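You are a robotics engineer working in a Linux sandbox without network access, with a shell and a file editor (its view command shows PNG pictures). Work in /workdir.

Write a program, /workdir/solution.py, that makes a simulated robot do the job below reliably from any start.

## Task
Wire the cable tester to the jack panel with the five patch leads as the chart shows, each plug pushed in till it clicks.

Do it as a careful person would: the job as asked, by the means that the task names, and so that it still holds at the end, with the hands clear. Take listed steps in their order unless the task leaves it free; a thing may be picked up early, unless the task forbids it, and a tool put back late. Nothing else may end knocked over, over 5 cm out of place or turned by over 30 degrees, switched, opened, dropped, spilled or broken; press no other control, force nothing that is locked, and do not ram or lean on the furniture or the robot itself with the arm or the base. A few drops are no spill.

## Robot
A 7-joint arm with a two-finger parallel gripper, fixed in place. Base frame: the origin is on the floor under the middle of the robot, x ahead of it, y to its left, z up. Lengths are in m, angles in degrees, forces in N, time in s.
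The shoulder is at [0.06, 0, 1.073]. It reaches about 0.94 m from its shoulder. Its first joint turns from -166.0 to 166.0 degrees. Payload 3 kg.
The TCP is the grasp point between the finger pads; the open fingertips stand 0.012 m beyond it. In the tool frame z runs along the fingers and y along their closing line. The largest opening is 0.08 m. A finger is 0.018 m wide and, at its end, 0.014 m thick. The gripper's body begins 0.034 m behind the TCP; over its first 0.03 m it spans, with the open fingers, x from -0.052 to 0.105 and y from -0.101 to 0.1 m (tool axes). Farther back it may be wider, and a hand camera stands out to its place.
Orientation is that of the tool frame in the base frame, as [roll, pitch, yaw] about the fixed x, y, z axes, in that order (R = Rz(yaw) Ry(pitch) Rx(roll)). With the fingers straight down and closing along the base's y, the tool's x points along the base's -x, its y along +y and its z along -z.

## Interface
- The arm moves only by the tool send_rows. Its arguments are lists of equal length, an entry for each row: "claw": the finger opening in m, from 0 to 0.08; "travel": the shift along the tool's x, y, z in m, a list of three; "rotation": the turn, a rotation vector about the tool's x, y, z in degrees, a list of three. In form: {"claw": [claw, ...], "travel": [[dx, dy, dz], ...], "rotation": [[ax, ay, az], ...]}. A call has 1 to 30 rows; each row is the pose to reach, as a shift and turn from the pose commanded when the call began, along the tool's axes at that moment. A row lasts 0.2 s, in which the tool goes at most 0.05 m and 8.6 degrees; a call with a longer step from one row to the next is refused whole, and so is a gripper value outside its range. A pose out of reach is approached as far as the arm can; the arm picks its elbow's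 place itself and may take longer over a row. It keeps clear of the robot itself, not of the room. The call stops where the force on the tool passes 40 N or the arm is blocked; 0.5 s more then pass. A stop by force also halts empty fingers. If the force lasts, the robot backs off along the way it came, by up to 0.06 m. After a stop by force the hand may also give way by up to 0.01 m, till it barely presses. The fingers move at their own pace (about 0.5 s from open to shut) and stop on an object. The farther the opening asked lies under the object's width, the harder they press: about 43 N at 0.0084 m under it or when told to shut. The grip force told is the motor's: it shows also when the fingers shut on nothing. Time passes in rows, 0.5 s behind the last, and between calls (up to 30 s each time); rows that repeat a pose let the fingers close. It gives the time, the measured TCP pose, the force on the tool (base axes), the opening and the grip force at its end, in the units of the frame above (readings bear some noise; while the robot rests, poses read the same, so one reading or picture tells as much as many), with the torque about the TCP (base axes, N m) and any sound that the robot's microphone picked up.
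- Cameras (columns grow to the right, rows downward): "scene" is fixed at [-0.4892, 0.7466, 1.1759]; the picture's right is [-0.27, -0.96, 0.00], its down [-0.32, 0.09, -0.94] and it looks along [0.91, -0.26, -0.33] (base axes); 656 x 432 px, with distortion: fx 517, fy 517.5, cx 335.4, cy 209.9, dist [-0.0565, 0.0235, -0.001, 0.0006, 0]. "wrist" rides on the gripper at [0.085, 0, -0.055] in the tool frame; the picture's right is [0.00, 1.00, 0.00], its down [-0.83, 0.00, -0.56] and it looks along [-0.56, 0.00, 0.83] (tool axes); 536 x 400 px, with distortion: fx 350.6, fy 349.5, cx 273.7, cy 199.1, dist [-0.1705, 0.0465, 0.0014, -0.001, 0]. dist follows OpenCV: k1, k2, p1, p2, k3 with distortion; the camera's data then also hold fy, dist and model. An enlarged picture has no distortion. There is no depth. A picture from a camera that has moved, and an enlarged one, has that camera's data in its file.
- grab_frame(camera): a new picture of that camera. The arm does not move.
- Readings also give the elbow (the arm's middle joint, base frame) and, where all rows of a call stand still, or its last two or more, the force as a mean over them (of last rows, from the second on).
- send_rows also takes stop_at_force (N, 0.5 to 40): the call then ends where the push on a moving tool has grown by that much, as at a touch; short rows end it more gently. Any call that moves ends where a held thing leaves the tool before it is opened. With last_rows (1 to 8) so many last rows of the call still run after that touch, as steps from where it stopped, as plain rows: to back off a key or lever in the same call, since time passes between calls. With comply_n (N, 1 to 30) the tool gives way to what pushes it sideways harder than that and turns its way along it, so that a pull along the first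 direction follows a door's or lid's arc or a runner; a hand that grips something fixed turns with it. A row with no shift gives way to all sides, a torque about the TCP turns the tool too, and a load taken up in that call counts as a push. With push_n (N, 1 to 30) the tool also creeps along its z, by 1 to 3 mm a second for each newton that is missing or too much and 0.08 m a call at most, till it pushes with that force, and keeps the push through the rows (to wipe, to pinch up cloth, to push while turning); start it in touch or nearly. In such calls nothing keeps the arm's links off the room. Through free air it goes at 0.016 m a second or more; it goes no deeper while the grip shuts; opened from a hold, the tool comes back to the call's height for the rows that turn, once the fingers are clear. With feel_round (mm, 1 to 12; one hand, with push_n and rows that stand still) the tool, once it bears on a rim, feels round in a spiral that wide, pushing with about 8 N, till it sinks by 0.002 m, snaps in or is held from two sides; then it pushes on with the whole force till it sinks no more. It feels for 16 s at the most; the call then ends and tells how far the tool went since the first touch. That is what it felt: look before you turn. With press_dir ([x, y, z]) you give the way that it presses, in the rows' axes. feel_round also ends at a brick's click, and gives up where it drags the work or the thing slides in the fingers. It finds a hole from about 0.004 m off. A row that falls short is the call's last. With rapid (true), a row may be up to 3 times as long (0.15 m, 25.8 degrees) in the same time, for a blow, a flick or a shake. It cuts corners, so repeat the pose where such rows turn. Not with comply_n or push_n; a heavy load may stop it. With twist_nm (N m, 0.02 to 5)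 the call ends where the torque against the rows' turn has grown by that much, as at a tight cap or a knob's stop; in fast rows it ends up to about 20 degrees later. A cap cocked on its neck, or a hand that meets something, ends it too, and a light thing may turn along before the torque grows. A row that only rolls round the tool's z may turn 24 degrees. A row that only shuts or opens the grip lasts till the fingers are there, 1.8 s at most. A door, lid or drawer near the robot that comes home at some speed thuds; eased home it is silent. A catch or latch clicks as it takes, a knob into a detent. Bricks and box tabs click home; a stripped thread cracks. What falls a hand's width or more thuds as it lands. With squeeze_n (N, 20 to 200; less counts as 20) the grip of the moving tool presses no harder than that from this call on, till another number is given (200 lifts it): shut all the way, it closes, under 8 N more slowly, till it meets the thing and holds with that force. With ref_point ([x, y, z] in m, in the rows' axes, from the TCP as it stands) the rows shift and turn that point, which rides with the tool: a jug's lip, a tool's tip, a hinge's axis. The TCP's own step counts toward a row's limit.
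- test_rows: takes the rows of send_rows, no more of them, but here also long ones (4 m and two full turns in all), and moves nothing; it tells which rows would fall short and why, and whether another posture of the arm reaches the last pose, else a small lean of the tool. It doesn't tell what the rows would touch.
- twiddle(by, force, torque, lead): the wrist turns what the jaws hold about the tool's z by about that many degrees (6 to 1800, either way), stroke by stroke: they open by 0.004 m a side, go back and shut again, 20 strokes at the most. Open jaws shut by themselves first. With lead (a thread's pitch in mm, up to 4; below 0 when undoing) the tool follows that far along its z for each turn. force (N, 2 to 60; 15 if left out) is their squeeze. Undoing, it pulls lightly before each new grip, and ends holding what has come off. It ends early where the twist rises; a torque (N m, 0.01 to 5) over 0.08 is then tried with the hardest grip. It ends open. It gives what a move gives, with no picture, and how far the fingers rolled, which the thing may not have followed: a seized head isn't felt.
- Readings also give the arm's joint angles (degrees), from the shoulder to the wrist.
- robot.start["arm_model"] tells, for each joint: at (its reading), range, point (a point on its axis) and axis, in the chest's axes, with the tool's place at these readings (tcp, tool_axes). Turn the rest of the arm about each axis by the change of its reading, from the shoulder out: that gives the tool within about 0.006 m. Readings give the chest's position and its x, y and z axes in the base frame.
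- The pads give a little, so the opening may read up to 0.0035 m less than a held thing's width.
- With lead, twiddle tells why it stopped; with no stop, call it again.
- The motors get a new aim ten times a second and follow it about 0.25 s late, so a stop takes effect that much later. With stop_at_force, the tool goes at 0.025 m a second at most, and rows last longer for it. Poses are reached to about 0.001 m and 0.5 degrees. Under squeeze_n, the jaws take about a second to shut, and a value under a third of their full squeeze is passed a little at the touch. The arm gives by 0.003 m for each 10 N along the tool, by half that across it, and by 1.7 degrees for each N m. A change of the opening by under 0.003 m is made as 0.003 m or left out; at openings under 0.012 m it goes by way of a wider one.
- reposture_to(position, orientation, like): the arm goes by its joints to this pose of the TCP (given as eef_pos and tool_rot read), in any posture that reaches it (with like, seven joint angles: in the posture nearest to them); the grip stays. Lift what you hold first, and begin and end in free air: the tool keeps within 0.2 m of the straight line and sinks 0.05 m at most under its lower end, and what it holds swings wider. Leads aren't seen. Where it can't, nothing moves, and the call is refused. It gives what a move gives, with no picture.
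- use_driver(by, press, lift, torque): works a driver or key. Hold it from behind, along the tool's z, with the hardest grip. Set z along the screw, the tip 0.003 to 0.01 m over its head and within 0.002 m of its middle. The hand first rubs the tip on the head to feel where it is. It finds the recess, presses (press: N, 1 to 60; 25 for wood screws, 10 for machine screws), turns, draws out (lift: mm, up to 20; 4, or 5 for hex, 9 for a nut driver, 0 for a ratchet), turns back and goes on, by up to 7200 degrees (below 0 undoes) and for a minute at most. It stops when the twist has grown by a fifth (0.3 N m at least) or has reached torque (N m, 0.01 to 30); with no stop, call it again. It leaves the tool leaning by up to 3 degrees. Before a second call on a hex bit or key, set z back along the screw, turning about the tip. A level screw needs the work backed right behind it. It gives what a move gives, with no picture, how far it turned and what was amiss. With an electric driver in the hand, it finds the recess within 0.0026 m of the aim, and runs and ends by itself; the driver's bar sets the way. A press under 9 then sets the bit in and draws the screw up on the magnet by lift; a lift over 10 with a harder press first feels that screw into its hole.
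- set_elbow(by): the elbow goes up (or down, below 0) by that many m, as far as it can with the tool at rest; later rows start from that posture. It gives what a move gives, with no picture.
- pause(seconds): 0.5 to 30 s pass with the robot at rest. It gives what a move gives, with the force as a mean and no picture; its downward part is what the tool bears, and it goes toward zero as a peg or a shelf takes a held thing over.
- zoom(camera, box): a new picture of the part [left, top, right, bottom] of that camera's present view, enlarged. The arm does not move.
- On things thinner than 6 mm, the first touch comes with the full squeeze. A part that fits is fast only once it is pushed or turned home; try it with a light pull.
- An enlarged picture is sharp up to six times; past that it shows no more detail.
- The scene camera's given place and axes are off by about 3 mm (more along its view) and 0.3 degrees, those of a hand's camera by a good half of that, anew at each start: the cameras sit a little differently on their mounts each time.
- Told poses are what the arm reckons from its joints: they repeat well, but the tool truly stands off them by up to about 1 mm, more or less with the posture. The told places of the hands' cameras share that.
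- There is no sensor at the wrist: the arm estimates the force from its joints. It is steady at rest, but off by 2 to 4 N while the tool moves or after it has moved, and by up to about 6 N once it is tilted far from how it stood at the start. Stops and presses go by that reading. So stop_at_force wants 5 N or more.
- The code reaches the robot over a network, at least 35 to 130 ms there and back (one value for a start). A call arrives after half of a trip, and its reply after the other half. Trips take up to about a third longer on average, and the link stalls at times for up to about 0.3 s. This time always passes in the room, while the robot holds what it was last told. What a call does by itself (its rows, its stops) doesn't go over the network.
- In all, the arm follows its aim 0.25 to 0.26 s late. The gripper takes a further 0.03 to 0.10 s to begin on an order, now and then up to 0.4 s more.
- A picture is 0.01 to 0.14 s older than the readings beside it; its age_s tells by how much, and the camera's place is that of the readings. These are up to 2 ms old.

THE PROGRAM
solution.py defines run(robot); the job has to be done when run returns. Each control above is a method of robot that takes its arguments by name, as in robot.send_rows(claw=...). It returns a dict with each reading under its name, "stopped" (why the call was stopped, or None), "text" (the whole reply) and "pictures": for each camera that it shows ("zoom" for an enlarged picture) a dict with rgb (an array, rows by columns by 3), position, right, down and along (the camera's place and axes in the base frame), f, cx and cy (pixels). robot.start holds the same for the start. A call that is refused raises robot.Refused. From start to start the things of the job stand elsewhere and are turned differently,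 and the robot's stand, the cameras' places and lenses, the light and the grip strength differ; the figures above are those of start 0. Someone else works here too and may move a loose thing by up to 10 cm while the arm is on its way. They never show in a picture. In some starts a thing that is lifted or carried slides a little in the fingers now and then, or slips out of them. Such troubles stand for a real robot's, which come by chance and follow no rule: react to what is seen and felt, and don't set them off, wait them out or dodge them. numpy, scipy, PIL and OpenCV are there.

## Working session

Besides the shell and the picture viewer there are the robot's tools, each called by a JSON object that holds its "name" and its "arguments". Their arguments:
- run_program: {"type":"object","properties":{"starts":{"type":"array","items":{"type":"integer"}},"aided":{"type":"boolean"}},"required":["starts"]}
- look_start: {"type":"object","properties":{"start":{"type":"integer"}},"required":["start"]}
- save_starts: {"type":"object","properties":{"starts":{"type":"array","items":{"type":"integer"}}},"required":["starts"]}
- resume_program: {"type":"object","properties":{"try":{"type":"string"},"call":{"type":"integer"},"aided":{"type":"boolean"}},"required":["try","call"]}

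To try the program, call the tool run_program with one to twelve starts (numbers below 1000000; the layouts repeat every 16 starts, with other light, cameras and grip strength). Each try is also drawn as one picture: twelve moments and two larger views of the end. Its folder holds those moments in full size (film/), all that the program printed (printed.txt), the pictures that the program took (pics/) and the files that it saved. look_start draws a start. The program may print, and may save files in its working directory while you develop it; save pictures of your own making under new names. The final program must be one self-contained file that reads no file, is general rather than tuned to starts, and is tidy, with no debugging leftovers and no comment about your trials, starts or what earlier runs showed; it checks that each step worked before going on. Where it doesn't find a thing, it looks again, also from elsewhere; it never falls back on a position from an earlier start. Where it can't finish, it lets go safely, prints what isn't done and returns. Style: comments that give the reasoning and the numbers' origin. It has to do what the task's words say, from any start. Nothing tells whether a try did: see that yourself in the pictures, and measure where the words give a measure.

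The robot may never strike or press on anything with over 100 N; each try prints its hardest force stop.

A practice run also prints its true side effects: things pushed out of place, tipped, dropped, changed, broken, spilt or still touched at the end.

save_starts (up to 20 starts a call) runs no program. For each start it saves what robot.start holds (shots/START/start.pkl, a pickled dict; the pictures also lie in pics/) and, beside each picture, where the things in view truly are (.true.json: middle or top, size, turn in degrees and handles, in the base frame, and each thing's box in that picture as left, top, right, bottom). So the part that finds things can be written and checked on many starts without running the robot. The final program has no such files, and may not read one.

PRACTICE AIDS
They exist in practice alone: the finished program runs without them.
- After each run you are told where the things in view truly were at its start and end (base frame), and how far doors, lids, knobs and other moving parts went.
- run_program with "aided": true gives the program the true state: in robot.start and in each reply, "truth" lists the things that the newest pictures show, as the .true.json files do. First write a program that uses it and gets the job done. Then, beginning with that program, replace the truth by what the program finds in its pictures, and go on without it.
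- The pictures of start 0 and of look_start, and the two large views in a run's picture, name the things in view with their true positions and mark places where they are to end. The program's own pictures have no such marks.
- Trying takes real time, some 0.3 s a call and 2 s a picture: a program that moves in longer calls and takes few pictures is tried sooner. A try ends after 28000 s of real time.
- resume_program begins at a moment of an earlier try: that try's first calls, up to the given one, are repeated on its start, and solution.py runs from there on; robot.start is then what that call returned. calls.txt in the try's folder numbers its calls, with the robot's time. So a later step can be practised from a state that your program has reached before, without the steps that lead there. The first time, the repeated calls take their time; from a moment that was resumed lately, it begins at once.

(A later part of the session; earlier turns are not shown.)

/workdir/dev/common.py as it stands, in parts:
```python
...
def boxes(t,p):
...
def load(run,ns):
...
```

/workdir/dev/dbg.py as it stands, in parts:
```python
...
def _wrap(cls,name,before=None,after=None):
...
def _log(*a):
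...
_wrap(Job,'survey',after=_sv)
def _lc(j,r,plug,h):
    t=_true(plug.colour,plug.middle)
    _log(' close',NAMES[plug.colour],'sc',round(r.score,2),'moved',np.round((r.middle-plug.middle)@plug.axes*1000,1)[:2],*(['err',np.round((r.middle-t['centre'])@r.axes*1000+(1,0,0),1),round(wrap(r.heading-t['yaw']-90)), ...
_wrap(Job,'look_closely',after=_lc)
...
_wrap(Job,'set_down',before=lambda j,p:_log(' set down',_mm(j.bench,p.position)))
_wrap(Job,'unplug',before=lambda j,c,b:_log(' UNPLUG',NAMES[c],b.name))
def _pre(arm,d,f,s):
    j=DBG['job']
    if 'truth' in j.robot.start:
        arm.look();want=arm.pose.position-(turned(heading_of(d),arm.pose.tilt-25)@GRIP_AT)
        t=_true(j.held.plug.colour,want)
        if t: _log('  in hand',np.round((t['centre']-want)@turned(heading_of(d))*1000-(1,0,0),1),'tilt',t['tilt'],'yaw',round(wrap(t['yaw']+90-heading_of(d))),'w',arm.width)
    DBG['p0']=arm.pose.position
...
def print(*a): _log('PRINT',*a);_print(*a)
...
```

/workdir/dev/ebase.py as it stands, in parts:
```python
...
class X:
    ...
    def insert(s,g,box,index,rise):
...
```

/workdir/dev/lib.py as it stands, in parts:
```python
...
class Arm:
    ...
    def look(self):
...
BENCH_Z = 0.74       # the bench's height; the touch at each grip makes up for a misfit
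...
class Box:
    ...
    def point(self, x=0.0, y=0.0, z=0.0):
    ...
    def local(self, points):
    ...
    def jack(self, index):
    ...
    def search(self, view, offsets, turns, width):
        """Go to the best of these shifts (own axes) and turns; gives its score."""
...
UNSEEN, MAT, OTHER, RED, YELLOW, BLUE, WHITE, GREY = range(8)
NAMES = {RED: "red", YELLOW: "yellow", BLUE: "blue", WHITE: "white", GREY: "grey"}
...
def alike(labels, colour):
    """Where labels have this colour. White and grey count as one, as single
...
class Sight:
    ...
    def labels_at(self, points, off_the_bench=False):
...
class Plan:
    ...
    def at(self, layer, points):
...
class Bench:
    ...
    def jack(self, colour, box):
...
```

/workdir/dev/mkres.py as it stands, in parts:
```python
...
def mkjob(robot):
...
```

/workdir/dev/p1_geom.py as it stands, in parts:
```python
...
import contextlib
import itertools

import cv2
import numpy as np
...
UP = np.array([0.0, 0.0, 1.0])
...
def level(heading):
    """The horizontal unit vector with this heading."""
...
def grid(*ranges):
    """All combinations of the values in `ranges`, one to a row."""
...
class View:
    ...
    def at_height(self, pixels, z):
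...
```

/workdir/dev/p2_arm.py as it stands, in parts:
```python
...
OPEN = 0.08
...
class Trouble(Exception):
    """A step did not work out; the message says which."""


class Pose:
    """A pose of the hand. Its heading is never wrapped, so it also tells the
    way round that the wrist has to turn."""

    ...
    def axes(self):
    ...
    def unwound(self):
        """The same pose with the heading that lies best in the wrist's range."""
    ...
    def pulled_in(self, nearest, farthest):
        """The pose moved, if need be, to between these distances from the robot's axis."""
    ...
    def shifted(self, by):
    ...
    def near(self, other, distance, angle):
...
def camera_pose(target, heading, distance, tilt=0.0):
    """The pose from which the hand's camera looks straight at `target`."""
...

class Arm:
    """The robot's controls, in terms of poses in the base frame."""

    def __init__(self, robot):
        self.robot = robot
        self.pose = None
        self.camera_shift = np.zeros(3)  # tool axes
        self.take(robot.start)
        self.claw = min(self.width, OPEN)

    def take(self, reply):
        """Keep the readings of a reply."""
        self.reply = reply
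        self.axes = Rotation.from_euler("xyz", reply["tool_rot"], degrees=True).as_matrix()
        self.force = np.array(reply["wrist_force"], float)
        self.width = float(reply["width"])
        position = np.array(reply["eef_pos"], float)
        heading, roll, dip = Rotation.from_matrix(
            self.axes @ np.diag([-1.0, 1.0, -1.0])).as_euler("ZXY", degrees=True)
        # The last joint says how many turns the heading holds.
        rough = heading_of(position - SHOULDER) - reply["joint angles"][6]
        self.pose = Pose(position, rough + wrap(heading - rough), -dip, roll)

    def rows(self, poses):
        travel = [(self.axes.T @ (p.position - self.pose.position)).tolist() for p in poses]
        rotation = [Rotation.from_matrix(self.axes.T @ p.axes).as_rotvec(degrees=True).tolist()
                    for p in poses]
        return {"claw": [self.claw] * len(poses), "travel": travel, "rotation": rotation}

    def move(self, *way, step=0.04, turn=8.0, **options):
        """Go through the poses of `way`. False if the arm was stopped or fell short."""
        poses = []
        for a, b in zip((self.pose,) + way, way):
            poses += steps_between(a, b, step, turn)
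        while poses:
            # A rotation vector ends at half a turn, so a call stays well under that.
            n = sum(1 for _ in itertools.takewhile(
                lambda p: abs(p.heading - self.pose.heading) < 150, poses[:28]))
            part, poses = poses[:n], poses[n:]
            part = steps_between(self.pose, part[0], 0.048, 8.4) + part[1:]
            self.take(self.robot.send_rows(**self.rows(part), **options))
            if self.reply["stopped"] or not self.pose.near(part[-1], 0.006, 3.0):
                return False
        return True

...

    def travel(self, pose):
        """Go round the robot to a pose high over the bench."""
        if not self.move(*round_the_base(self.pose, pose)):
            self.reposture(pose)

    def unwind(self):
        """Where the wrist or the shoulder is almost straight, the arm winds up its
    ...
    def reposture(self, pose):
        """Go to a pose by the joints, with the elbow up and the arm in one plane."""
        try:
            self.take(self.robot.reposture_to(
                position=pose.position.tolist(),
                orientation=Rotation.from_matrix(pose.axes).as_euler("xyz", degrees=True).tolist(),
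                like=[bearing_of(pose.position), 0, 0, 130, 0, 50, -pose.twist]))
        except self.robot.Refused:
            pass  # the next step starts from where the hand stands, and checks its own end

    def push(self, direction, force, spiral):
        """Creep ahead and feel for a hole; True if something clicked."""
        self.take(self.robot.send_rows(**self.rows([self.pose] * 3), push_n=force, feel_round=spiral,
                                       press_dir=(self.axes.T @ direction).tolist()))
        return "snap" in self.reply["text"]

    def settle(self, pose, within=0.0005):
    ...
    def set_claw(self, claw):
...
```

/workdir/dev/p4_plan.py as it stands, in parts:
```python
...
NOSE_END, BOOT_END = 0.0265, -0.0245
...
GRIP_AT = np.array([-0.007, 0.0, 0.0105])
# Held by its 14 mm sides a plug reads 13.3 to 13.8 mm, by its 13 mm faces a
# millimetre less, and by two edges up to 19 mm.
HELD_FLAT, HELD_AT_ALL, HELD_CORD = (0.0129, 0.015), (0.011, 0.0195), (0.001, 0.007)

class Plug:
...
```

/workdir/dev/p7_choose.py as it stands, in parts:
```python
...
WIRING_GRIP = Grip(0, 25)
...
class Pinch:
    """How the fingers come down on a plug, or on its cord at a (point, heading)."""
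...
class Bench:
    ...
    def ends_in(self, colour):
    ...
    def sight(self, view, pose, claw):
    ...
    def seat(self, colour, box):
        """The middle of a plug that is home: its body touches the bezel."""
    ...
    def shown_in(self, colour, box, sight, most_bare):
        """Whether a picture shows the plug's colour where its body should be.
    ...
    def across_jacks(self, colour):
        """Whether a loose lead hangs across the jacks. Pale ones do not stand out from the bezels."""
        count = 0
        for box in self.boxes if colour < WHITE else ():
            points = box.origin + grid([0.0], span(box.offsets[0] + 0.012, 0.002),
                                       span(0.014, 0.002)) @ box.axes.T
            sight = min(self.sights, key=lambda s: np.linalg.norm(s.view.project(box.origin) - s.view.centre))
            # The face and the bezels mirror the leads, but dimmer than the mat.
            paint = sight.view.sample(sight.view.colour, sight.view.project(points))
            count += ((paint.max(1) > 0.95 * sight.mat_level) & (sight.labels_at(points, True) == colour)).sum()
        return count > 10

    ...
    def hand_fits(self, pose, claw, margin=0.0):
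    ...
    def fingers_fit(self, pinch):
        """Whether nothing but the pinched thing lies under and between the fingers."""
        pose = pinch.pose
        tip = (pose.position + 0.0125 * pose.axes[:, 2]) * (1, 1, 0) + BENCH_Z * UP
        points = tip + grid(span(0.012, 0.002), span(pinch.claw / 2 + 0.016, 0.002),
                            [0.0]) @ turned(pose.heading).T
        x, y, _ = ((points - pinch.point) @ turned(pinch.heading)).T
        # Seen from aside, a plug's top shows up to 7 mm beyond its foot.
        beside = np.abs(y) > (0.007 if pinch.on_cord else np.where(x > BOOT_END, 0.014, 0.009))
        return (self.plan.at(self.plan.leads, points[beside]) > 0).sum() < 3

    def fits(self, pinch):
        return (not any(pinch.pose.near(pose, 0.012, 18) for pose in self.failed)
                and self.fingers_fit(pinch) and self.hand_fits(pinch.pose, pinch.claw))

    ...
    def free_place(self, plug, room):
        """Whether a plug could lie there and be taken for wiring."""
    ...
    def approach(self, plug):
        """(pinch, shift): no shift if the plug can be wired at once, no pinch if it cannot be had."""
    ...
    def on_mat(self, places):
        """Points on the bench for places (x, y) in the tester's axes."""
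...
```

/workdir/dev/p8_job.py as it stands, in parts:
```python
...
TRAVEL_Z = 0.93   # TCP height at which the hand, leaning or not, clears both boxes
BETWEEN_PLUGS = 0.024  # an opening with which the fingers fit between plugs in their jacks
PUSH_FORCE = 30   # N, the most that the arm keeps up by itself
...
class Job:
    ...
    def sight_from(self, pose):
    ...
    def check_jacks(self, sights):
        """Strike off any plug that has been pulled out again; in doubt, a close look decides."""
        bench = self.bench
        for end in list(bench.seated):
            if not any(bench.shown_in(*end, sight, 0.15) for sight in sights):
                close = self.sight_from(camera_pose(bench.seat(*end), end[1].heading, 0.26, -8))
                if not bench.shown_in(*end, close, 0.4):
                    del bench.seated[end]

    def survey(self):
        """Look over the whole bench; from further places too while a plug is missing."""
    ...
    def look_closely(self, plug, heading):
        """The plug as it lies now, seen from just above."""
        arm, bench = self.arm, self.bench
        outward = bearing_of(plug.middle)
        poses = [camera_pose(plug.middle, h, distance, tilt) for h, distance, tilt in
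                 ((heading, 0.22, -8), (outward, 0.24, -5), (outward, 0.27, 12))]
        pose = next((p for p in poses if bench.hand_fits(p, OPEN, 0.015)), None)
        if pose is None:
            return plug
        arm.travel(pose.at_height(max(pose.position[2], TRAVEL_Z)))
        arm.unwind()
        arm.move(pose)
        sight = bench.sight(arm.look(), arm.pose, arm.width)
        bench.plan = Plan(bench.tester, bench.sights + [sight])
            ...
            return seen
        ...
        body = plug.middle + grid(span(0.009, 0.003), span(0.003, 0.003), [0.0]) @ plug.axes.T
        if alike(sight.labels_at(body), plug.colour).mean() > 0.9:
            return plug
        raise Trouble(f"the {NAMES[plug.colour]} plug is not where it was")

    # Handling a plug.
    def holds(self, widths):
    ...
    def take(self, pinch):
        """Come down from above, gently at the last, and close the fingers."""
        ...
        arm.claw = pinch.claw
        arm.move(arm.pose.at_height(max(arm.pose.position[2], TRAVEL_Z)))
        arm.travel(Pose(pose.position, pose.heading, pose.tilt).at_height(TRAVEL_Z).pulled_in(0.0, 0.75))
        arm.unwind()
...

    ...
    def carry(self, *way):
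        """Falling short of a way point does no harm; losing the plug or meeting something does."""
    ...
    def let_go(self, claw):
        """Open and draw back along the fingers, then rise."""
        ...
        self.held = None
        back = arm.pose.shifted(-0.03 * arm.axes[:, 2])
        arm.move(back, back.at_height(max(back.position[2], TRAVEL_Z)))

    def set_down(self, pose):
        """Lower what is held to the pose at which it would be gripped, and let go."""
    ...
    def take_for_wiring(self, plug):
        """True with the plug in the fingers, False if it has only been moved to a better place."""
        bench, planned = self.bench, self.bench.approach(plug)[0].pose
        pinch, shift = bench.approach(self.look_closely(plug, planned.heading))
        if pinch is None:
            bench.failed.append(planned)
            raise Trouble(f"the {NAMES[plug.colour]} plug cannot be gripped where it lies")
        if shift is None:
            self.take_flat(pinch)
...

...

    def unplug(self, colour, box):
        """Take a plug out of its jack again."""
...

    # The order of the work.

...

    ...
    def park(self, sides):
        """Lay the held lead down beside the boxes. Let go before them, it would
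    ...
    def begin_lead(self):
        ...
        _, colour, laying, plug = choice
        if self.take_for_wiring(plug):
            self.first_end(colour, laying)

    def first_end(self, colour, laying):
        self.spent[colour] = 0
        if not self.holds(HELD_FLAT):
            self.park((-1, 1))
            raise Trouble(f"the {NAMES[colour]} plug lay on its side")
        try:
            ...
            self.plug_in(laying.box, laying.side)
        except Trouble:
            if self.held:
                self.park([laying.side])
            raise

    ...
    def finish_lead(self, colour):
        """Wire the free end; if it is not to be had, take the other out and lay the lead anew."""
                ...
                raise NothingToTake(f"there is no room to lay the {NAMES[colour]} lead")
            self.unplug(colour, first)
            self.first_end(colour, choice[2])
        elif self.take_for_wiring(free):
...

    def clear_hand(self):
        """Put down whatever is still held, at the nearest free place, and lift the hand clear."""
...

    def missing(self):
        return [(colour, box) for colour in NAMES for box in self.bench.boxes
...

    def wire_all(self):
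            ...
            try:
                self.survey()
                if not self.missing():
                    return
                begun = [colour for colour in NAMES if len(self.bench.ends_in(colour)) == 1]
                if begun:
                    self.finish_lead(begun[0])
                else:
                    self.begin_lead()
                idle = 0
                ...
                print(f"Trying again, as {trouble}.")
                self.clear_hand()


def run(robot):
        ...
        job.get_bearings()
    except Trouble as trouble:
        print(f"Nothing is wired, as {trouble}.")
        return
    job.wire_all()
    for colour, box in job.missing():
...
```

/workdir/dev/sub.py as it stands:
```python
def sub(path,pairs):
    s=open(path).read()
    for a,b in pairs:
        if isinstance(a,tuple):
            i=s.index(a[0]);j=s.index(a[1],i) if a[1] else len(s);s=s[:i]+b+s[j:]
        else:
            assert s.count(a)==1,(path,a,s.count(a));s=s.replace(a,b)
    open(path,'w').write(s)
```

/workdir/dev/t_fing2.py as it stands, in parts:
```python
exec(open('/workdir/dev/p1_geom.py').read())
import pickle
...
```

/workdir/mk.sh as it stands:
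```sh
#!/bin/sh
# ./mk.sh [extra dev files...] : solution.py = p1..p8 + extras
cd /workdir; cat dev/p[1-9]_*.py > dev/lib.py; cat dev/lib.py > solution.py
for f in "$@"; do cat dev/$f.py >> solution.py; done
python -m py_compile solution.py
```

```bash
cd /workdir && cat > /tmp/ed1.py <<'E'
import sys;sys.path.insert(0,'dev')
from sub import sub
sub('dev/p2_arm.py',[
('''    """A step did not work out; the message says which."""
''','''    """A step did not work out; the message says which."""


class Caught(Trouble):
    """The force limit has stopped the arm; going on would only tug or push again."""
'''),
('''        self.camera_shift = np.zeros(3)  # tool axes
''','''        self.camera_shift = np.zeros(3)  # tool axes
        self.popped = False  # a plug has been heard to leave its jack
'''),
('''        self.force = np.array(reply["wrist_force"], float)
''','''        self.popped |= "pop" in heard(reply)
'''),
('''class Arm:
''','''def heard(reply):
    return re.findall(r"\\w+", " ".join(re.findall(r"heard: (.*)", reply.get("text", ""))))


class Arm:
'''),
('''    def rows(self, poses):
''','''    def check_force(self):
        if "passed its limit" in (self.reply["stopped"] or ""):
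            raise Caught("the hand has caught on something")

    def rows(self, poses):
'''),
('''            self.take(self.robot.send_rows(**self.rows(part), **options))
''','''            self.take(self.robot.send_rows(**self.rows(part), **options))
            self.check_force()
'''),
('''    def travel(self, pose):
''','''    def rise(self, z):
        """Go up to at least this height. A hand that leans toward the robot may
        run the arm into a joint's limit; it then straightens up on the way."""
        above = self.pose.at_height(max(self.pose.position[2], z))
        if not (self.pose.near(above, 0.003, 1.0) or self.move(above)):
            self.move(Pose(above.position, above.heading))

    def travel(self, pose):
'''),
('''            pass  # the next step starts from where the hand stands, and checks its own end
''','''            return  # the next step starts from where the hand stands, and checks its own end
        self.check_force()
'''),
('''        return "snap" in self.reply["text"]
''','''        return "snap" in heard(self.reply)
'''),
])
sub('dev/p1_geom.py',[('import itertools\n','import itertools\nimport re\n')])
sub('dev/p4_plan.py',[
('''# Held by its 14 mm sides a plug reads 13.3 to 13.8 mm, by its 13 mm faces a
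# millimetre less, and by two edges up to 19 mm.
HELD_FLAT, HELD_AT_ALL, HELD_CORD = (0.0129, 0.015)''','''# Held by its 14 mm sides a plug reads 13.2 to 14 mm, by its 13 mm faces a
# millimetre less, and by two edges up to 19 mm.
HELD_FLAT, HELD_AT_ALL, HELD_CORD = (0.0131, 0.015)''')])
sub('dev/p7_choose.py',[
('> 0.95 * sight.mat_level','> 0.8 * sight.mat_level'),
('return count > 10','return count > 15'),
('''        beside = np.abs(y) > (0.007 if pinch.on_cord else np.where(x > BOOT_END, 0.014, 0.009))
        return (self.plan.at(self.plan.leads, points[beside]) > 0).sum() < 3
''','''        beside = np.abs(y) > (0.007 if pinch.on_cord else np.where(x > BOOT_END, 0.014, 0.009))
        # Closer in, another lead is known by its colour. Pinched along, it would hang on a finger.
        shown = self.plan.at(self.plan.leads, points)
        foreign = (np.abs(y) > 0.005) & (x < 0.002) & ~alike(shown, pinch.plug.colour)
        return (shown[beside | foreign] > 0).sum() < 3
'''),
])
sub('dev/p8_job.py',[
('''        arm.move(arm.pose.at_height(max(arm.pose.position[2], TRAVEL_Z)))
''','''        arm.rise(TRAVEL_Z)
'''),
('''        back = arm.pose.shifted(-0.03 * arm.axes[:, 2])
        arm.move(back, back.at_height(max(back.position[2], TRAVEL_Z)))
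''','''        back = arm.pose.shifted(-0.03 * arm.axes[:, 2])
        arm.move(back, back.at_height(max(back.position[2], TRAVEL_Z)))
        arm.rise(TRAVEL_Z)
'''),
('''        pinch, shift = bench.approach(self.look_closely(plug, planned.heading))
        if pinch is None:
            bench.failed.append(planned)
            raise Trouble(f"the {NAMES[plug.colour]} plug cannot be gripped where it lies")
''','''        seen = self.look_closely(plug, planned.heading)
        pinch, shift = bench.approach(seen) if seen else (None, None)
        if pinch is None:
            bench.failed.append(planned)
            raise Trouble(f"the {NAMES[plug.colour]} plug "
                          + ("cannot be gripped where it lies" if seen else "is not where it was"))
'''),
('"""The plug as it lies now, seen from just above."""','"""The plug as it lies now, seen from just above; None if it is not there."""'),
('''        if alike(sight.labels_at(body), plug.colour).mean() > 0.9:
            return plug
        raise Trouble(f"the {NAMES[plug.colour]} plug is not where it was")
''','''        return plug if alike(sight.labels_at(body), plug.colour).mean() > 0.9 else None
'''),
(('    def unplug(self','    # The order of the work'),'''    def grip_in_jack(self, colour, box):
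        arm = self.arm
        pinch = Pinch(Plug(colour, self.bench.seat(colour, box), box.heading), WIRING_GRIP, 0)
        back = pinch.pose.shifted(-0.03 * pinch.pose.axes[:, 2])
        arm.claw = BETWEEN_PLUGS
        arm.travel(back.at_height(TRAVEL_Z))
        arm.unwind()
        if not (arm.move(back) and arm.move(pinch.pose, step=0.0025, stop_at_force=7)):
            raise Trouble(f"the fingers did not get down beside the {NAMES[colour]} plug")
        arm.set_claw(0.0)
        if not self.holds(HELD_AT_ALL):
            raise Trouble(f"the fingers missed the {NAMES[colour]} plug")
        return pinch

    def unplug(self, colour, box):
        """Take a plug out of its jack again."""
        pinch = self.grip_in_jack(colour, box)
        self.arm.move(pinch.pose.shifted(-0.03 * level(box.heading)), step=0.004)
        self.held, self.arm.popped = pinch, False
        del self.bench.seated[colour, box]

    def press_home(self):
        """A plug has popped loose but still sits in its jack: push each till one clicks."""
        self.arm.popped = False
        for colour, box in self.bench.seated:
            self.grip_in_jack(colour, box)
            clicked = self.arm.push(level(box.heading), PUSH_FORCE, 1)
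            self.let_go(BETWEEN_PLUGS)
            if clicked:
                return

'''),
('''        except Trouble:
            if self.held:
                self.park([laying.side])
''','''        except Trouble as trouble:
            if self.held and not isinstance(trouble, Caught):
                self.park([laying.side])
'''),
('''            self.unplug(colour, first)
''','''            self.spent[colour] = 0
            self.unplug(colour, first)
'''),
('''    def first_end(self, colour, laying):
        self.spent[colour] = 0
''','''    def first_end(self, colour, laying):
'''),
('''        if self.take_for_wiring(plug):
            self.first_end(colour, laying)
''','''        self.spent[colour] = 0
        if self.take_for_wiring(plug):
            self.first_end(colour, laying)
'''),
(('    def clear_hand(self','    def missing'),'''    def put_down(self):
        """Put what is held at the nearest free place before the boxes."""
        bench, pinch, here = self.bench, self.held, self.arm.pose
        colour = pinch.plug.colour
        heading, room = here.heading - pinch.grip.facing, bench.room(colour)
        spots = [Plug(colour, bench.on_mat(place), heading)
                 for place in grid([-0.08, -0.1, -0.12], np.arange(-0.6, 0.4, 0.02))]
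        poses = {spot: Pose(pinch.grip.pose(spot.middle, heading).position, here.heading, pinch.pose.tilt)
                 for spot in spots}
        spot = min(spots, key=lambda s: (not bench.hand_fits(poses[s], pinch.claw),
                                         not bench.free_place(s, room),
                                         np.linalg.norm(s.middle - here.position)))
        self.carry(here.at_height(max(here.position[2], BENCH_Z + 0.11)), poses[spot].shifted(0.1 * UP))
        self.set_down(poses[spot])

    def unhook(self):
        """A cord can catch on the ledge over a pad. It slips off when it pulls from
        the side, so the open hand goes gently both ways along the boxes, just over them."""
        arm, tester = self.arm, self.bench.tester
        low = Pose(tester.point(-0.12, tester.local(arm.pose.position)[1], 0.1), tester.heading).unwound()
        way = [arm.pose.at_height(low.position[2]), low]
        way += [low.shifted(aside * tester.axes[:, 1]).pulled_in(0.33, 0.72) for aside in (0.3, -0.3, 0.0)]
        self.held = None
        arm.set_claw(arm.width + 0.012)
        for pose in way + [low.at_height(TRAVEL_Z)]:
            with contextlib.suppress(Caught):
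                arm.move(pose, step=0.025, stop_at_force=8)
            arm.claw = OPEN

    def clear_hand(self, trouble):
        """After a trouble, get the hand empty and up in free air."""
        caught = isinstance(trouble, Caught)
        try:
            if self.held:
                self.put_down()
        except Trouble as further:
            caught |= isinstance(further, Caught)
        if not caught:
            with contextlib.suppress(Caught):
                return self.let_go(max(self.arm.claw, self.arm.width + 0.012))
        self.unhook()

'''),
('''        for end in list(bench.seated):
            if not any(bench.shown_in(*end, sight, 0.15) for sight in sights):
                close = self.sight_from(camera_pose(bench.seat(*end), end[1].heading, 0.26, -8))
                if not bench.shown_in(*end, close, 0.4):
                    del bench.seated[end]
''','''        for end in list(bench.seated):
            if not any(bench.shown_in(*end, sight, 0.15) for sight in sights):
                close = self.sight_from(camera_pose(bench.seat(*end), end[1].heading, 0.26, -8))
                if not bench.shown_in(*end, close, 0.4):
                    del bench.seated[end]
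                    self.arm.popped = False
'''),
('''                self.survey()
                if not self.missing():
                    return
                begun = [colour for colour in NAMES if len(self.bench.ends_in(colour)) == 1]
                if begun:
''','''                self.survey()
                begun = [colour for colour in NAMES if len(self.bench.ends_in(colour)) == 1]
                if self.arm.popped:
                    self.press_home()
                elif not self.missing():
                    return
                elif begun:
'''),
('''                self.clear_hand()
''','''                self.clear_hand(trouble)
'''),
])
sub('dev/dbg.py',[('''def _lc(j,r,plug,h):
''','''def _lc(j,r,plug,h):
    if r is None: return _log(' close',NAMES[plug.colour],'NONE')
'''),("_wrap(Job,'unplug',","_wrap(Job,'unhook',before=lambda j:_log(' UNHOOK'))\n_wrap(Job,'unplug',")])
E
python /tmp/ed1.py && grep -n "arm.force\|self.force" dev/p*.py dev/dbg.py; ./mk.sh dbg; cat dev/e30.py | head -30; cat dev/b_park.py; cat dev/t_open.py
```

```text
def run(robot):
    j=Job(robot);j.get_bearings();arm,B=j.arm,j.bench
    j.survey()
    plug=max(B.loose(YELLOW),key=lambda p:B.tester.local(p.middle)[1])
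    plug=j.look_closely(plug,plug.heading+180)
    pinch=Pinch(plug,Grip(180,-25),0);j.take(pinch)
    shift=(-0.148-B.tester.local(plug.middle)[0])*B.tester.axes[:,0]
    j.carry(pinch.pose.shifted(0.02*UP),pinch.pose.shifted(0.02*UP+shift));j.set_down(pinch.pose.shifted(shift))
    j.survey()
    plug=min(B.loose(YELLOW),key=lambda p:B.tester.local(p.middle)[0])
    plug=j.look_closely(plug,plug.heading+180)
    _log([(s,round(1000*room_for(Pinch(plug,WIRING_GRIP,s).pose,.03,B.box_blocks)),B.fingers_fit(Pinch(plug,WIRING_GRIP,s))) for s in WIRING_SKEWS])
    pinch=B.wiring_pinch(plug)
    if pinch: j.take_flat(pinch);j.let_go(.03)
def run(robot):
    j=mkjob(robot);arm,B=j.arm,j.bench
    for k in range(4):
        j.survey()
        try:
            plug=min((c for c in B.openings() if c[1].colour==YELLOW),key=lambda c:c[0])[1]
            if j.take_for_wiring(plug): j.park((-1,1))
        except Trouble as t: _log('T',t);j.clear_hand()
    j.survey()
exec(open('/workdir/dev/common.py').read())
from multiprocessing import Pool
def one(L):
    B=first(L);B.take_in(B.sights);out=[];t=time.time()
    while True:
        o=min(B.openings(),key=lambda c:c[0],default=None)
        if o is None: break
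        c,p,l=o;k=B.approach(p)[0]
        out.append(f"{NAMES[p.colour][0]}{l.box.name[0].upper()}{int(l.side):+d} c{c:.0f}"+('' if B.wiring_pinch(p) else f" SH{k.grip.facing},{k.grip.lean},{k.skew:.0f}{',cord%.0f'%(1000*np.linalg.norm(k.point-p.middle)) if k.on_cord else ''}"))
        B.plugs=[q for q in B.plugs if q.colour!=p.colour]
        B.plan.leads[ndimage.binary_dilation(B.plan.leads==p.colour,iterations=1)]=0
        for b in B.boxes: B.seated[p.colour,b]=1
    return f"{L} ({time.time()-t:.0f}s) "+'; '.join(out)
print('\n'.join(Pool(8).map(one,range(16))))
```

```bash
cd /workdir/dev && python t_open.py; cd ..; cat > dev/b_hook.py <<'E'
def run(robot):
    j=mkjob(robot);arm,B=j.arm,j.bench
    B.seated[BLUE,B.panel]=1
    for k in range(3):
        try:
            if k==0: j.let_go(BETWEEN_PLUGS)
            j.survey();break
        except Trouble as t:
            _log('T',t);j.clear_hand(t);arm.look()
    # pop a plug a little, then press home
    pinch=j.grip_in_jack(WHITE,B.panel)
    arm.move(pinch.pose.shifted(-0.008*level(B.panel.heading)),step=0.002);_log('popped',arm.popped,arm.reply['text'][-300:])
    j.let_go(BETWEEN_PLUGS);j.survey();_log('popped',arm.popped)
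    B.seated=dict(reversed(list(B.seated.items())))
    if arm.popped: j.press_home()
    j.survey()
E
python dev/mkres.py 028/79 69 dev/b_hook.py && ./mk.sh dbg e_res
```

```text
0 (10s) yP+1 c1 SH180,-25,0; wP+1 c0; gP+1 c0; bP+1 c0; rP+1 c0
1 (11s) yP+1 c-6 SH180,-25,0; wP+1 c1; gP+1 c0; rT-1 c0; bP+1 c0
2 (26s) wT-1 c3; gT-1 c1; bT-1 c3 SH180,-25,0; yP+1 c4 SH180,-25,0; rP+1 c0
3 (13s) wP+1 c0; yP+1 c0; gP+1 c0; rT-1 c1; bT-1 c3 SH180,-25,0
4 (15s) yT+1 c-1; wT-1 c4 SH180,-25,-60; gP+1 c0; rT-1 c0; bT-1 c3 SH180,-25,0
5 (22s) wP+1 c0; gT-1 c0; rP+1 c0; bT-1 c3 SH180,-25,0; yP+1 c3 SH180,-25,0
6 (24s) wP+1 c4 SH180,-25,-45; gP+1 c0; rT-1 c2; bT-1 c3 SH180,-25,0; yP+1 c3 SH180,-25,0
7 (21s) wP+1 c1; gP+1 c0; rP+1 c0; bT-1 c0; yP+1 c0
8 (12s) wT+1 c3; bP+1 c0; yT-1 c0; rP+1 c1; gT-1 c3 SH180,-25,0
9 (24s) wP+1 c0; gP+1 c0; yP+1 c4 SH180,-25,0; rP+1 c4; bT-1 c4 SH180,-25,0
10 (18s) wT-1 c2; gT-1 c1; yT-1 c4 SH180,-25,0; rP+1 c0; bT-1 c4 SH180,-25,0
11 (15s) wT+1 c2; gP+1 c1; yP+1 c3 SH180,-25,0; bP+1 c3 SH180,-25,0; rP+1 c0
12 (12s) yP+1 c3 SH180,-25,0; wP+1 c2; gP+1 c0; rT-1 c0; bT-1 c0
13 (10s) wP+1 c0; bP+1 c1; rT-1 c0; gP+1 c3 SH180,-25,0; yP+1 c3 SH0,0,0,cord48
14 (13s) yP+1 c0; gP+1 c1; wP+1 c3 SH180,-25,-45; rT-1 c0; bT-1 c4 SH180,-25,0
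15 (12s) wP+1 c4 SH180,-25,-15; gP+1 c0; bP+1 c4 SH180,-25,0; rT-1 c0; yP+1 c5 SH180,-25,0
```

{"name": "resume_program", "arguments": {"try": "028_start79", "call": 371, "aided": true}}

```text
start 79: the program ran to its end; ended at 820 s after 34 calls; force stops 0; side effects: none; picture: runs/029_start79/film.png
truly, at the start (base frame, m): red patch lead middle [0.254, 0.492, 0.743]; red patch plug middle [0.189, 0.37, 0.746], turned 119.0 degrees; red patch plug middle [0.162, 0.419, 0.746], turned 119.0 degrees; yellow patch lead middle [0.42, 0.514, 0.743]; yellow patch plug middle [0.308, 0.436, 0.746], turned 104.0 degrees; yellow patch plug middle [0.295, 0.49, 0.746], turned 104.0 degrees; white patch lead middle [0.457, 0.243, 0.743]; white patch plug middle [0.548, 0.14, 0.746], turned -165.0 degrees; white patch plug middle [0.494, 0.126, 0.746], turned -165.0 degrees; blue patch lead middle [0.697, 0.07, 0.745]; blue patch plug middle [0.625, 0.047, 0.746], turned 156.0 degrees; blue patch plug middle [0.573, 0.07, 0.746], turned 156.0 degrees; grey patch lead middle [0.763, -0.013, 0.743]; grey patch plug middle [0.67, -0.108, 0.746], turned 124.0 degrees; grey patch plug middle [0.639, -0.062, 0.746], turned 124.0 degrees
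truly, at the end (base frame, m): red patch lead middle [0.254, 0.492, 0.743]; red patch plug middle [0.189, 0.37, 0.746], turned 119.0 degrees; red patch plug middle [0.162, 0.419, 0.746], turned 119.0 degrees; yellow patch lead middle [0.42, 0.514, 0.743]; yellow patch plug middle [0.308, 0.436, 0.746], turned 104.0 degrees; yellow patch plug middle [0.295, 0.49, 0.746], turned 104.0 degrees; white patch lead middle [0.386, 0.173, 0.759]; white patch plug middle [0.407, 0.325, 0.785], turned -45.0 degrees; white patch plug middle [0.513, 0.214, 0.785], turned -45.0 degrees; blue patch lead middle [0.462, 0.142, 0.773]; blue patch plug middle [0.432, 0.299, 0.785], turned -44.0 degrees; blue patch plug middle [0.643, 0.089, 0.785], turned -45.0 degrees; grey patch lead middle [0.446, 0.12, 0.767]; grey patch plug middle [0.458, 0.273, 0.785], turned -44.0 degrees; grey patch plug middle [0.566, 0.165, 0.785], turned -47.0 degrees
```

```bash
cd /workdir && cut -c1-420 runs/029_start79/log.txt; cat runs/029_start79/printed.txt | head; tail -36 runs/029_start79/calls.txt | head -5
```

```text
[769s #4 c11] survey 3 seated wP wT gP gT bT bP  | r[-118,239]h163 r[-133,185]h165 y[-4,148]h148 y[25,196]h148
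[788s #4 c17] popped False width: 0.0135
grasp_force: 35.6
joint angles: [62.4, 27.7, -30.0, 135.6, 109.1, 17.2, -112.6]
elbow: [0.1941, 0.1668, 1.3201]
joints allow a turn about the tool's z of: [310.0, -130.0]
chest position: [0.0, 0.0002, 1.0729]
chest axes: [[1.0, 0.0, -0.0002], [0.0, 1.0, -0.0001], [0.0002, 0.0001, 1.0]]
[803s #7 c27] survey 3 seated wP wT gP gT bT bP  | r[-118,239]h163 r[-133,185]h165 y[-3,148]h148 y[24,196]h148
[803s #7 c27] popped False
[820s #10 c34] survey 3 seated bP bT gT gP wT wP  | r[-119,240]h163 r[-133,186]h163 y[24,196]h148 y[-3,148]h148
370 751.4 s send_rows
371 752.8 s send_rows
372 753.9 s send_rows
373 755.3 s send_rows
374 757.8 s send_rows
```

```bash
cd /workdir && python - <<'E'
import pickle,numpy as np,sys
sys.path.insert(0,'dev')
from common import *
for n in (2,3,6,9):
    d=pickle.load(open(f'runs/029_start79/{n:03d}_L.pkl','rb'));T,P=boxes(d['T'],d['P'])
    print(n,[(t['name'][:2],np.round(P.local(np.array(t['centre']))*1000,1).tolist()) for t in d['truth'] if 'plug' in t['name'] and t['centre'][2]>.78])
E
sed -n '12,20p' runs/029_start79/joints.txt; grep -h -A0 "pop" runs/02[58]*/log.txt | head -3; grep -n -B3 -A3 UNPLUG runs/028_start75/log.txt | cut -c1-200 | head -20
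```

```text
2 [('wh', [-11.6, 244.3, 1.7]), ('wh', [-12.0, 90.9, 1.7]), ('bl', [-12.2, 208.3, 1.7]), ('bl', [-10.9, -89.4, 1.7]), ('gr', [-12.2, 171.5, 1.7]), ('gr', [-11.8, 18.8, 1.7])]
3 [('wh', [-11.6, 244.3, 1.7]), ('wh', [-12.0, 90.9, 1.7]), ('bl', [-12.2, 208.3, 1.7]), ('bl', [-10.9, -89.4, 1.7]), ('gr', [-12.2, 171.5, 1.7]), ('gr', [-11.8, 18.8, 1.7])]
6 [('wh', [-11.6, 244.3, 1.7]), ('wh', [-14.8, 90.9, 1.7]), ('bl', [-12.2, 208.3, 1.7]), ('bl', [-10.9, -89.4, 1.7]), ('gr', [-12.2, 171.5, 1.7]), ('gr', [-11.8, 18.8, 1.7])]
9 [('wh', [-11.6, 244.3, 1.7]), ('wh', [-14.8, 90.9, 1.7]), ('bl', [-12.2, 208.3, 1.7]), ('bl', [-10.9, -89.4, 1.7]), ('gr', [-12.2, 171.5, 1.7]), ('gr', [-11.8, 18.8, 1.7])]
16 send_rows [62, 28, -30, 135, 108, 17, -111] [0.5097, 0.2092, 0.7941] [0.8, 1.3, 1.1]
17 send_rows [62, 28, -30, 136, 109, 17, -113] [0.5066, 0.2071, 0.7941] [8.7, 6.4, 1.8]
18 send_rows [62, 28, -30, 136, 109, 17, -113] [0.5066, 0.2071, 0.7941] [-0.3, 2.0, 2.0]
19 send_rows [64, -3, -36, 153, 44, 8, -60] [0.4948, 0.1959, 0.9294] [-1.2, 0.4, 1.1]
20 send_rows [32, 5, -38, 116, 4, 64, -3] [0.6066, -0.046, 1.044] [0.8, -0.6, 0.3]
21 reposture_to [1, 4, -6, 116, 0, 64, 0] [0.6064, -0.0461, 1.0435] [0.4, -0.4, -0.4]
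23 send_rows [15, -36, 13, 155, 8, 65, -7] [0.3491, 0.1603, 1.044] [-0.3, -1.3, -0.9]
25 send_rows [42, -27, 35, 144, 16, 64, -13] [0.141, 0.3866, 1.0438] [-1.7, -0.1, -0.8]
26 reposture_to [76, -22, 2, 145, 1, 62, -1] [0.1405, 0.3863, 1.043] [-0.5, -1.5, 1.0]
[840s #67 c390] HEARD ['heard: pop']
--
[309s #30 c139] HEARD ['heard: pop']
42-[389s #37 c187]   in hand [-1.4  0.9  0. ] tilt 90 yaw 1 w 0.0135
43-[394s #37 c188]   push 30 4 True [24.6 -0.7  1.9] [-31,31,16,134,5,-6,-25] 
44-[407s #40 c197] survey 3 seated wT wP gP gT yP  | r[-149,245]h99 r[-17,242]h73 y[-108,72]h69 b[-98,-364]h-165 b[-111,-309]h-169
45:[407s #40 c197]  UNPLUG yellow panel
46-[425s #40 c203] HEARD ['heard: pop']
47-[427s #40 c203]  lay tester 1 0.28
48-[447s #41 c210]   in hand [-0.8  0.7  1.7] tilt 89 yaw 0 w 0.0138
--
104-[879s #83 c426]  take red 0 25 skew 0 cord twist -47
105-[890s #83 c432] PRINT Trying again, as the fingers did not get down beside the red plug.
106-[906s #86 c442] survey 3 seated wT wP gP gT yT yP bT bP rT  | r[-124,-231]h-58
107:[906s #86 c442]  UNPLUG red tester
108-[921s #86 c447] HEARD ['heard: pop']
109-[923s #86 c447]  lay tester 1 0.31
110-[940s #87 c454]   in hand [ 0.5 -0.2  0.7] tilt 94 yaw 180 w 0.0135
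```

```bash
cd /workdir && cat > dev/t_depth.py <<'E'
from common import *
for r in sorted(glob.glob('/workdir/runs/'+sys.argv[1]+'_*')):
    hist={}
    for f in sorted(glob.glob(r+'/*_L.pkl')):
        d=pickle.load(open(f,'rb'))
        if not d['T']: continue
        T,P=boxes(d['T'],d['P'])
        for t in d['truth']:
            if 'plug' in t['name'] and t['centre'][2]>.78:
                for b in (T,P):
                    x,y,z=b.local(np.array(t['centre']))
                    if x>-.02 and abs(y)<b.offsets[0]+.01: hist.setdefault(t['name'][0]+b.name[0].upper(),[]).append(x*1000)
    print(os.path.basename(r),' '.join(f"{k}{h[-1]:.1f}"+(f"({h[-1]-max(h):.1f})" if max(h)-h[-1]>.25 else '') for k,h in sorted(hist.items(),key=lambda k:k[0][::-1])))
E
cd dev && python t_depth.py '02[0258]'
```

```text
020_start3 bP-10.7 gP-11.2 rP-11.1(-0.7) wP-12.7(-0.7) yP-12.3(-0.7) bT-11.1 gT-11.4(-0.7) rT-11.9 wT-12.2 yT-12.3
020_start9 bP-11.9 gP-11.8 rP-11.9 wP-11.7 yP-11.8 bT-12.9 gT-11.9 rT-12.0 wT-12.0 yT-12.1
022_start0 bP-12.8 gP-12.5 rP-12.7 wP-12.3 yP-12.4 bT-12.6 gT-12.7 rT-12.4 wT-12.5 yT-12.2
022_start1 bP-12.9 gP-12.3 rP-12.7 wP-11.9 yP-12.1(-0.7) bT-12.3 gT-13.3 rT-11.9 wT-12.8 yT-12.3
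022_start10 bP-12.3 gP-12.0 rP-12.2 wP-11.7 yP-11.8 bT-12.3 gT-12.5 rT-11.9 wT-12.1 yT-11.7
022_start11 bP-13.1 gP-13.5 rP-13.3 wP-13.8 yP-13.7 bT-12.9 gT-12.7 rT-13.3 wT-13.1 yT-13.4
022_start12 bP-10.8 gP-11.4 rP-11.0 wP-11.8 yP-11.6 bT-12.4(-0.7) gT-11.5 rT-12.7 wT-12.5(-0.7) yT-12.2
022_start13 bP-11.0 gP-11.0 rP-11.7(-0.7) wP-11.0 bT-11.3(-0.7) gT-10.6 rT-10.6 wT-10.6
022_start14 bP-13.0 gP-12.6 rP-12.8 wP-12.3 yP-12.4 bT-12.8 gT-13.0 rT-12.5 wT-12.7 yT-12.3
022_start15 gP-12.6(-0.7) rP-13.2(-0.7) wP-11.3 yP-12.3 gT-13.2(-0.7) rT-11.6 wT-12.6 yT-12.1(-0.7)
022_start5 bP-11.5 gP-11.7 rP-11.5 wP-11.9 yP-12.5 bT-11.5 gT-11.4 rT-11.7 wT-11.6 yT-11.8
022_start6 bP-11.5 gP-12.3(-0.7) rP-12.2(-0.7) wP-12.4(-0.7) yP-12.4 bT-12.5 gT-11.8 rT-11.8 wT-11.8 yT-11.8
022_start7 bP-11.1 gP-12.0(-0.7) rP-11.9(-0.7) wP-11.4 yP-11.3 bT-11.1 gT-11.0 rT-11.9 wT-11.1 yT-11.3
022_start9 bP-12.4 gP-12.3 rP-13.4(-1.0) wP-12.2 yP-12.2 bT-12.3 gT-12.3 rT-12.3 wT-12.3 yT-12.3
025_start48 bP-12.7 gP-12.4 rP-12.6 wP-12.2 bT-12.2 gT-12.2 rT-12.1 wT-12.1
025_start49 bP-12.2 gP-12.4 rP-12.7(-0.7) wP-11.3 yP-10.8 bT-12.0 gT-12.1 rT-11.7 wT-11.9 yT-10.9
025_start52 bP-11.5 gP-11.3 rP-12.1(-0.7) wP-11.1 yP-11.2 bT-12.1 gT-11.4 rT-11.2 wT-11.3 yT-11.1
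025_start57 bP-11.9 gP-11.9 rP-11.9 wP-11.8 yP-11.9 bT-11.7 gT-11.7 rT-11.7 wT-11.7 yT-11.7
025_start59 bP-14.0 gP-13.1 rP-13.7 wP-12.5 yP-12.8 bT-13.2 gT-13.4 rT-12.6 wT-12.9 yT-12.4
025_start60 bP-11.4 gP-12.0 rP-12.3(-0.7) wP-12.4 bT-11.0 gT-10.8 rT-12.0(-0.7) wT-11.1
025_start61 bP-12.2 gP-11.6 rP-12.0 wP-11.3 yP-12.2 bT-12.7 gT-12.9 rT-11.7 wT-11.9 yT-12.2
025_start63 bP-12.4 gP-12.4(-0.7) rP-12.9(-0.7) wP-11.2 yP-11.4 bT-12.4 gT-13.3(-0.7) rT-11.9 wT-12.1 yT-12.4(-0.7)
028_start64 bP-11.7(-0.7) gP-11.9 rP-11.8 wP-11.9 yP-11.2 bT-11.7(-0.7) gT-11.7 rT-11.9 wT-11.8 yT-11.3
028_start65 bP-12.3 gP-11.8 rP-12.2 wP-11.4 yP-11.6 bT-11.4 gT-12.3 rT-11.7 wT-11.9 yT-11.5
028_start68 bP-13.0 gP-11.3 rP-11.9 wP-10.7 yP-11.0 bT-12.5 gT-12.8(-0.7) rT-11.1 wT-12.2(-0.7) yT-11.5(-0.7)
028_start73 bP-11.5 gP-11.7 rP-11.5 wP-11.8 yP-11.7 bT-12.4 gT-12.3 rT-12.6 wT-12.5 yT-12.7
028_start75 bP-12.8 gP-12.5 rP-12.7 wP-12.3 yP-12.4 bT-12.9 gT-12.9 rT-12.7 wT-12.8 yT-12.6
028_start76 bP-11.8 gP-11.8(-0.7) rP-12.3(-0.7) bT-11.6 gT-11.9 rT-11.6
028_start77 bP-11.0 gP-11.5 rP-11.9(-0.7) wP-11.7 yP-11.6 bT-11.1 gT-10.9 rT-11.5 wT-11.3 yT-11.6
028_start79 bP-10.9 gP-12.5(-1.4) rP-11.0 wP-12.0(-0.7) yP-11.2 bT-12.0(-0.7) gT-12.7(-0.7) rT-12.1 wT-11.3 yT-11.4
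```

```bash
cd /workdir && cat > dev/t_depth2.py <<'E'
from common import *
import re
for r in sorted(glob.glob('/workdir/runs/'+sys.argv[1]+'_*')):
    last={};log=open(r+'/log.txt').read().split('\n')
    for f in sorted(glob.glob(r+'/*_L.pkl')):
        d=pickle.load(open(f,'rb'));n=int(os.path.basename(f)[:3])
        if not d['T']: continue
        T,P=boxes(d['T'],d['P'])
        for t in d['truth']:
            if 'plug' in t['name'] and t['centre'][2]>.78:
                for b in (T,P):
                    x,y,z=b.local(np.array(t['centre']));k=t['name'][0]+b.name[0].upper()
                    if x>-.02 and abs(y)<b.offsets[0]+.01:
                        if k in last and abs(last[k][1]-x)>.00025:
                            ev=[l.split('] ')[1].strip()[:24] for l in log if l and last[k][0]<=int(re.search(r'#(\d+)',l)[1])<n and re.search('take|lay|push|UNP',l)]
                            print(os.path.basename(r),k,f"{(x-last[k][1])*1000:.1f}",last[k][0],n,ev)
                        last[k]=(n,x)
E
cd dev && python t_depth2.py '02[058]' | cut -c1-200
```

```text
020_start3 wP -0.7 26 27 ['take red 0 25 skew 0  tw']
020_start3 yP -0.7 36 37 ['take yellow 0 25 skew 0 ']
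020_start3 yT 0.7 41 42 ['take grey 0 25 skew -15 ', 'lay tester 1.0 0.28']
020_start3 gT -0.7 47 48 ['push 25 4 True [25.2  0.']
020_start3 rP -0.7 60 61 ['take blue 0 25 skew 0  t']
025_start49 rP -0.7 56 57 ['push 30 4 True [24.   0.']
025_start52 rT 0.7 52 57 ['take red 0 25 skew 0  tw', 'push 30 4 True [21.8 -0.']
025_start52 rP -0.7 67 68 ['take blue 0 -25 skew 45 ']
025_start60 rP -0.7 69 70 ['push 30 4 True [23.  -0.']
025_start60 bT 0.7 78 79 ['push 30 4 False [18.9  0']
025_start60 rP 0.7 88 89 ['take white 180 -25 skew ']
025_start60 bP 0.7 88 89 ['take white 180 -25 skew ']
025_start60 rP -0.7 96 97 ['take white 0 25 skew -15', 'lay panel 1.0 0.28']
025_start60 rT -0.7 113 114 ['take white 0 25 skew -45']
025_start61 bP 0.7 49 50 ['push 30 4 True [24.3  0.']
025_start63 rT 0.7 54 55 ['push 30 4 True [22.7 -0.']
025_start63 bT 0.7 71 72 ['take blue 180 -25 skew 0']
025_start63 gP -0.7 71 72 ['take blue 180 -25 skew 0']
025_start63 gT -0.7 75 76 ['take blue 0 25 skew 0  t']
025_start63 rP -0.7 79 80 ['take blue 0 0 skew 15  t']
025_start63 yT -0.7 79 80 ['take blue 0 0 skew 15  t']
025_start63 yP 0.7 82 83 ['UNPLUG blue tester', 'lay tester 1 0.28']
025_start63 bT -0.7 82 84 ['UNPLUG blue tester', 'lay tester 1 0.28', 'push 30 4 True [23.6  0.']
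025_start63 bT 0.7 87 88 ['take blue 0 25 skew 0  t']
028_start64 yP -0.7 19 20 ['take yellow 180 -25 skew']
028_start64 yP 0.7 23 24 ['take yellow 0 25 skew 0 ', 'take yellow 0 25 skew 0 ']
028_start64 yP -0.7 28 29 ['take white 0 25 skew 30 ', 'lay tester -1.0 0.22']
028_start64 yP 0.7 35 36 ['push 30 7 True [21.1  0.']
028_start64 bT -0.7 56 57 ['push 30 4 True [21.8  0.']
028_start64 bP -0.7 60 61 ['take grey 0 25 skew 0  t']
028_start64 yT 0.7 69 70 ['take red 0 25 skew 0  tw', 'lay panel -1.0 0.28']
028_start68 wT -0.7 23 24 ['take white 0 25 skew 0  ']
028_start68 rT 0.7 43 44 ['take red 0 25 skew 0  tw']
028_start68 yT -0.7 43 44 ['take red 0 25 skew 0  tw']
028_start68 yP 0.7 53 54 ['take grey 0 25 skew 0  t']
028_start68 gT -0.7 54 55 ['push 30 4 True [21.9  0.']
028_start76 gP -0.7 40 41 ['push 30 4 True [22.   1.']
028_start76 bT 0.7 65 66 ['push 30 4 True [23.8  0.']
028_start76 rP -0.7 69 70 ['take red 0 25 skew -15  ']
028_start77 rT 0.7 48 49 ['take red 0 25 skew 0  tw']
028_start77 rP -0.7 58 59 ['push 30 4 True [23.1 -0.']
028_start77 bT 0.7 62 63 ['take yellow 0 25 skew 0 ']
028_start79 wP -0.7 21 26 ['take white 0 25 skew 0  ', 'push 30 4 True [23.3 -0.']
028_start79 gT 0.7 52 53 ['take blue 0 25 skew 30  ']
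028_start79 gP -0.7 52 53 ['take blue 0 25 skew 30  ']
028_start79 bT 0.7 62 66 ['UNPLUG blue tester', 'lay tester -1 0.31', 'push 30 4 True [23.1  0.']
028_start79 bT -0.7 66 71 ['take blue 0 25 skew -30 ', 'push 30 4 True [25.  -0.']
028_start79 gP -0.7 70 71 []
028_start79 gT -0.7 73 74 []
028_start79 gT -0.7 74 75 []
028_start79 gT 0.7 75 76 []
028_start79 gP -0.7 75 76 []
028_start79 gT -0.7 76 77 []
028_start79 gP 0.7 76 77 []
028_start79 gT 0.7 96 97 ['take red 0 25 skew 0  tw', 'lay tester 1.0 0.28']
```

```bash
cd /workdir && cat > /tmp/ed2.py <<'E'
import sys;sys.path.insert(0,'dev')
from sub import sub
sub('dev/p2_arm.py',[
('self.popped = False  # a plug has been heard to leave its jack','self.tugged = False  # something may have pulled at a plug in its jack'),
('self.popped |= "pop"','self.tugged |= "pop"'),
('''            raise Caught("the hand''','''            self.tugged = True
            raise Caught("the hand'''),
])
sub('dev/p8_job.py',[
('''                    self.arm.popped = False
''',''),
(('    def unplug(self','    # The order of the work'),'''    def unplug(self, colour, box):
        """Take a plug out of its jack again."""
        arm = self.arm
        pinch, tugged = self.grip_in_jack(colour, box), arm.tugged
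        arm.move(pinch.pose.shifted(-0.03 * level(box.heading)), step=0.004)
        arm.tugged = tugged  # this pop was meant
        self.held = pinch
        del self.bench.seated[colour, box]

    def press_home(self):
        """A tug may have drawn a plug out by less than the pictures show, so each is pushed again."""
        self.arm.tugged = False
        for colour, box in self.bench.seated:
            with contextlib.suppress(Missed):  # under other cords; then no tug has reached it either
                self.grip_in_jack(colour, box)
                self.arm.push(level(box.heading), PUSH_FORCE, 1)
            self.let_go(BETWEEN_PLUGS)

'''),
('''                if self.arm.popped:
                    self.press_home()
                elif not self.missing():
                    return
                elif begun:
                    self.finish_lead(begun[0])
                else:
                    self.begin_lead()
''','''                if begun:
                    self.finish_lead(begun[0])
                elif self.missing():
                    self.begin_lead()
                elif self.arm.tugged:
                    self.press_home()
                else:
                    return
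'''),
])
s=open('dev/p8_job.py').read()
s=s.replace('''            with contextlib.suppress(Missed):  # under other cords; then no tug has reached it either
''','''            with contextlib.suppress(Trouble):  # one that cannot be gripped does not hold up the rest
''')
open('dev/p8_job.py','w').write(s)
E
python /tmp/ed2.py; cat > dev/b_hook.py <<'E'
def run(robot):
    j=mkjob(robot);arm,B=j.arm,j.bench
    B.seated[BLUE,B.panel]=1
    j.let_go(BETWEEN_PLUGS);j.survey()
    P=B.panel
    # get the grey cord over the pads
    p=Pose(B.jack(GREY,P)+P.axes@(-0.042,0,-0.013),P.heading,25).unwound()
    arm.claw=0.022;arm.travel(p.at_height(TRAVEL_Z));arm.unwind();arm.move(p.shifted(.03*UP));arm.move(p,step=.003,stop_at_force=7)
    arm.set_claw(0.0);_log('w',arm.width);arm.look()
    q=p.shifted(P.axes@(-0.07,0,0.07));arm.move(q,step=.01);arm.look()
    q=q.shifted(P.axes@(0,-0.04,0.03));arm.move(q,step=.01);arm.set_claw(.03);arm.look()
    for k in range(3):
        try:
            j.survey();break
        except Trouble as t:
            _log('T',t);arm.look();j.clear_hand(t);arm.look()
    pinch=j.grip_in_jack(WHITE,B.panel)
    arm.move(pinch.pose.shifted(-0.010*level(B.panel.heading)),step=0.002);_log('tugged',arm.tugged)
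    j.let_go(BETWEEN_PLUGS);j.survey()
    j.press_home()
    j.survey()
E
python dev/mkres.py 028/79 69 dev/b_hook.py; sed -i 's/^def _pre(arm,d,f,s):/def _pre(arm,d,f,s):\n    if DBG["job"].held is None: DBG["p0"]=arm.pose.position;return/' dev/dbg.py; ./mk.sh dbg e_res
```

```text
(no output)
```

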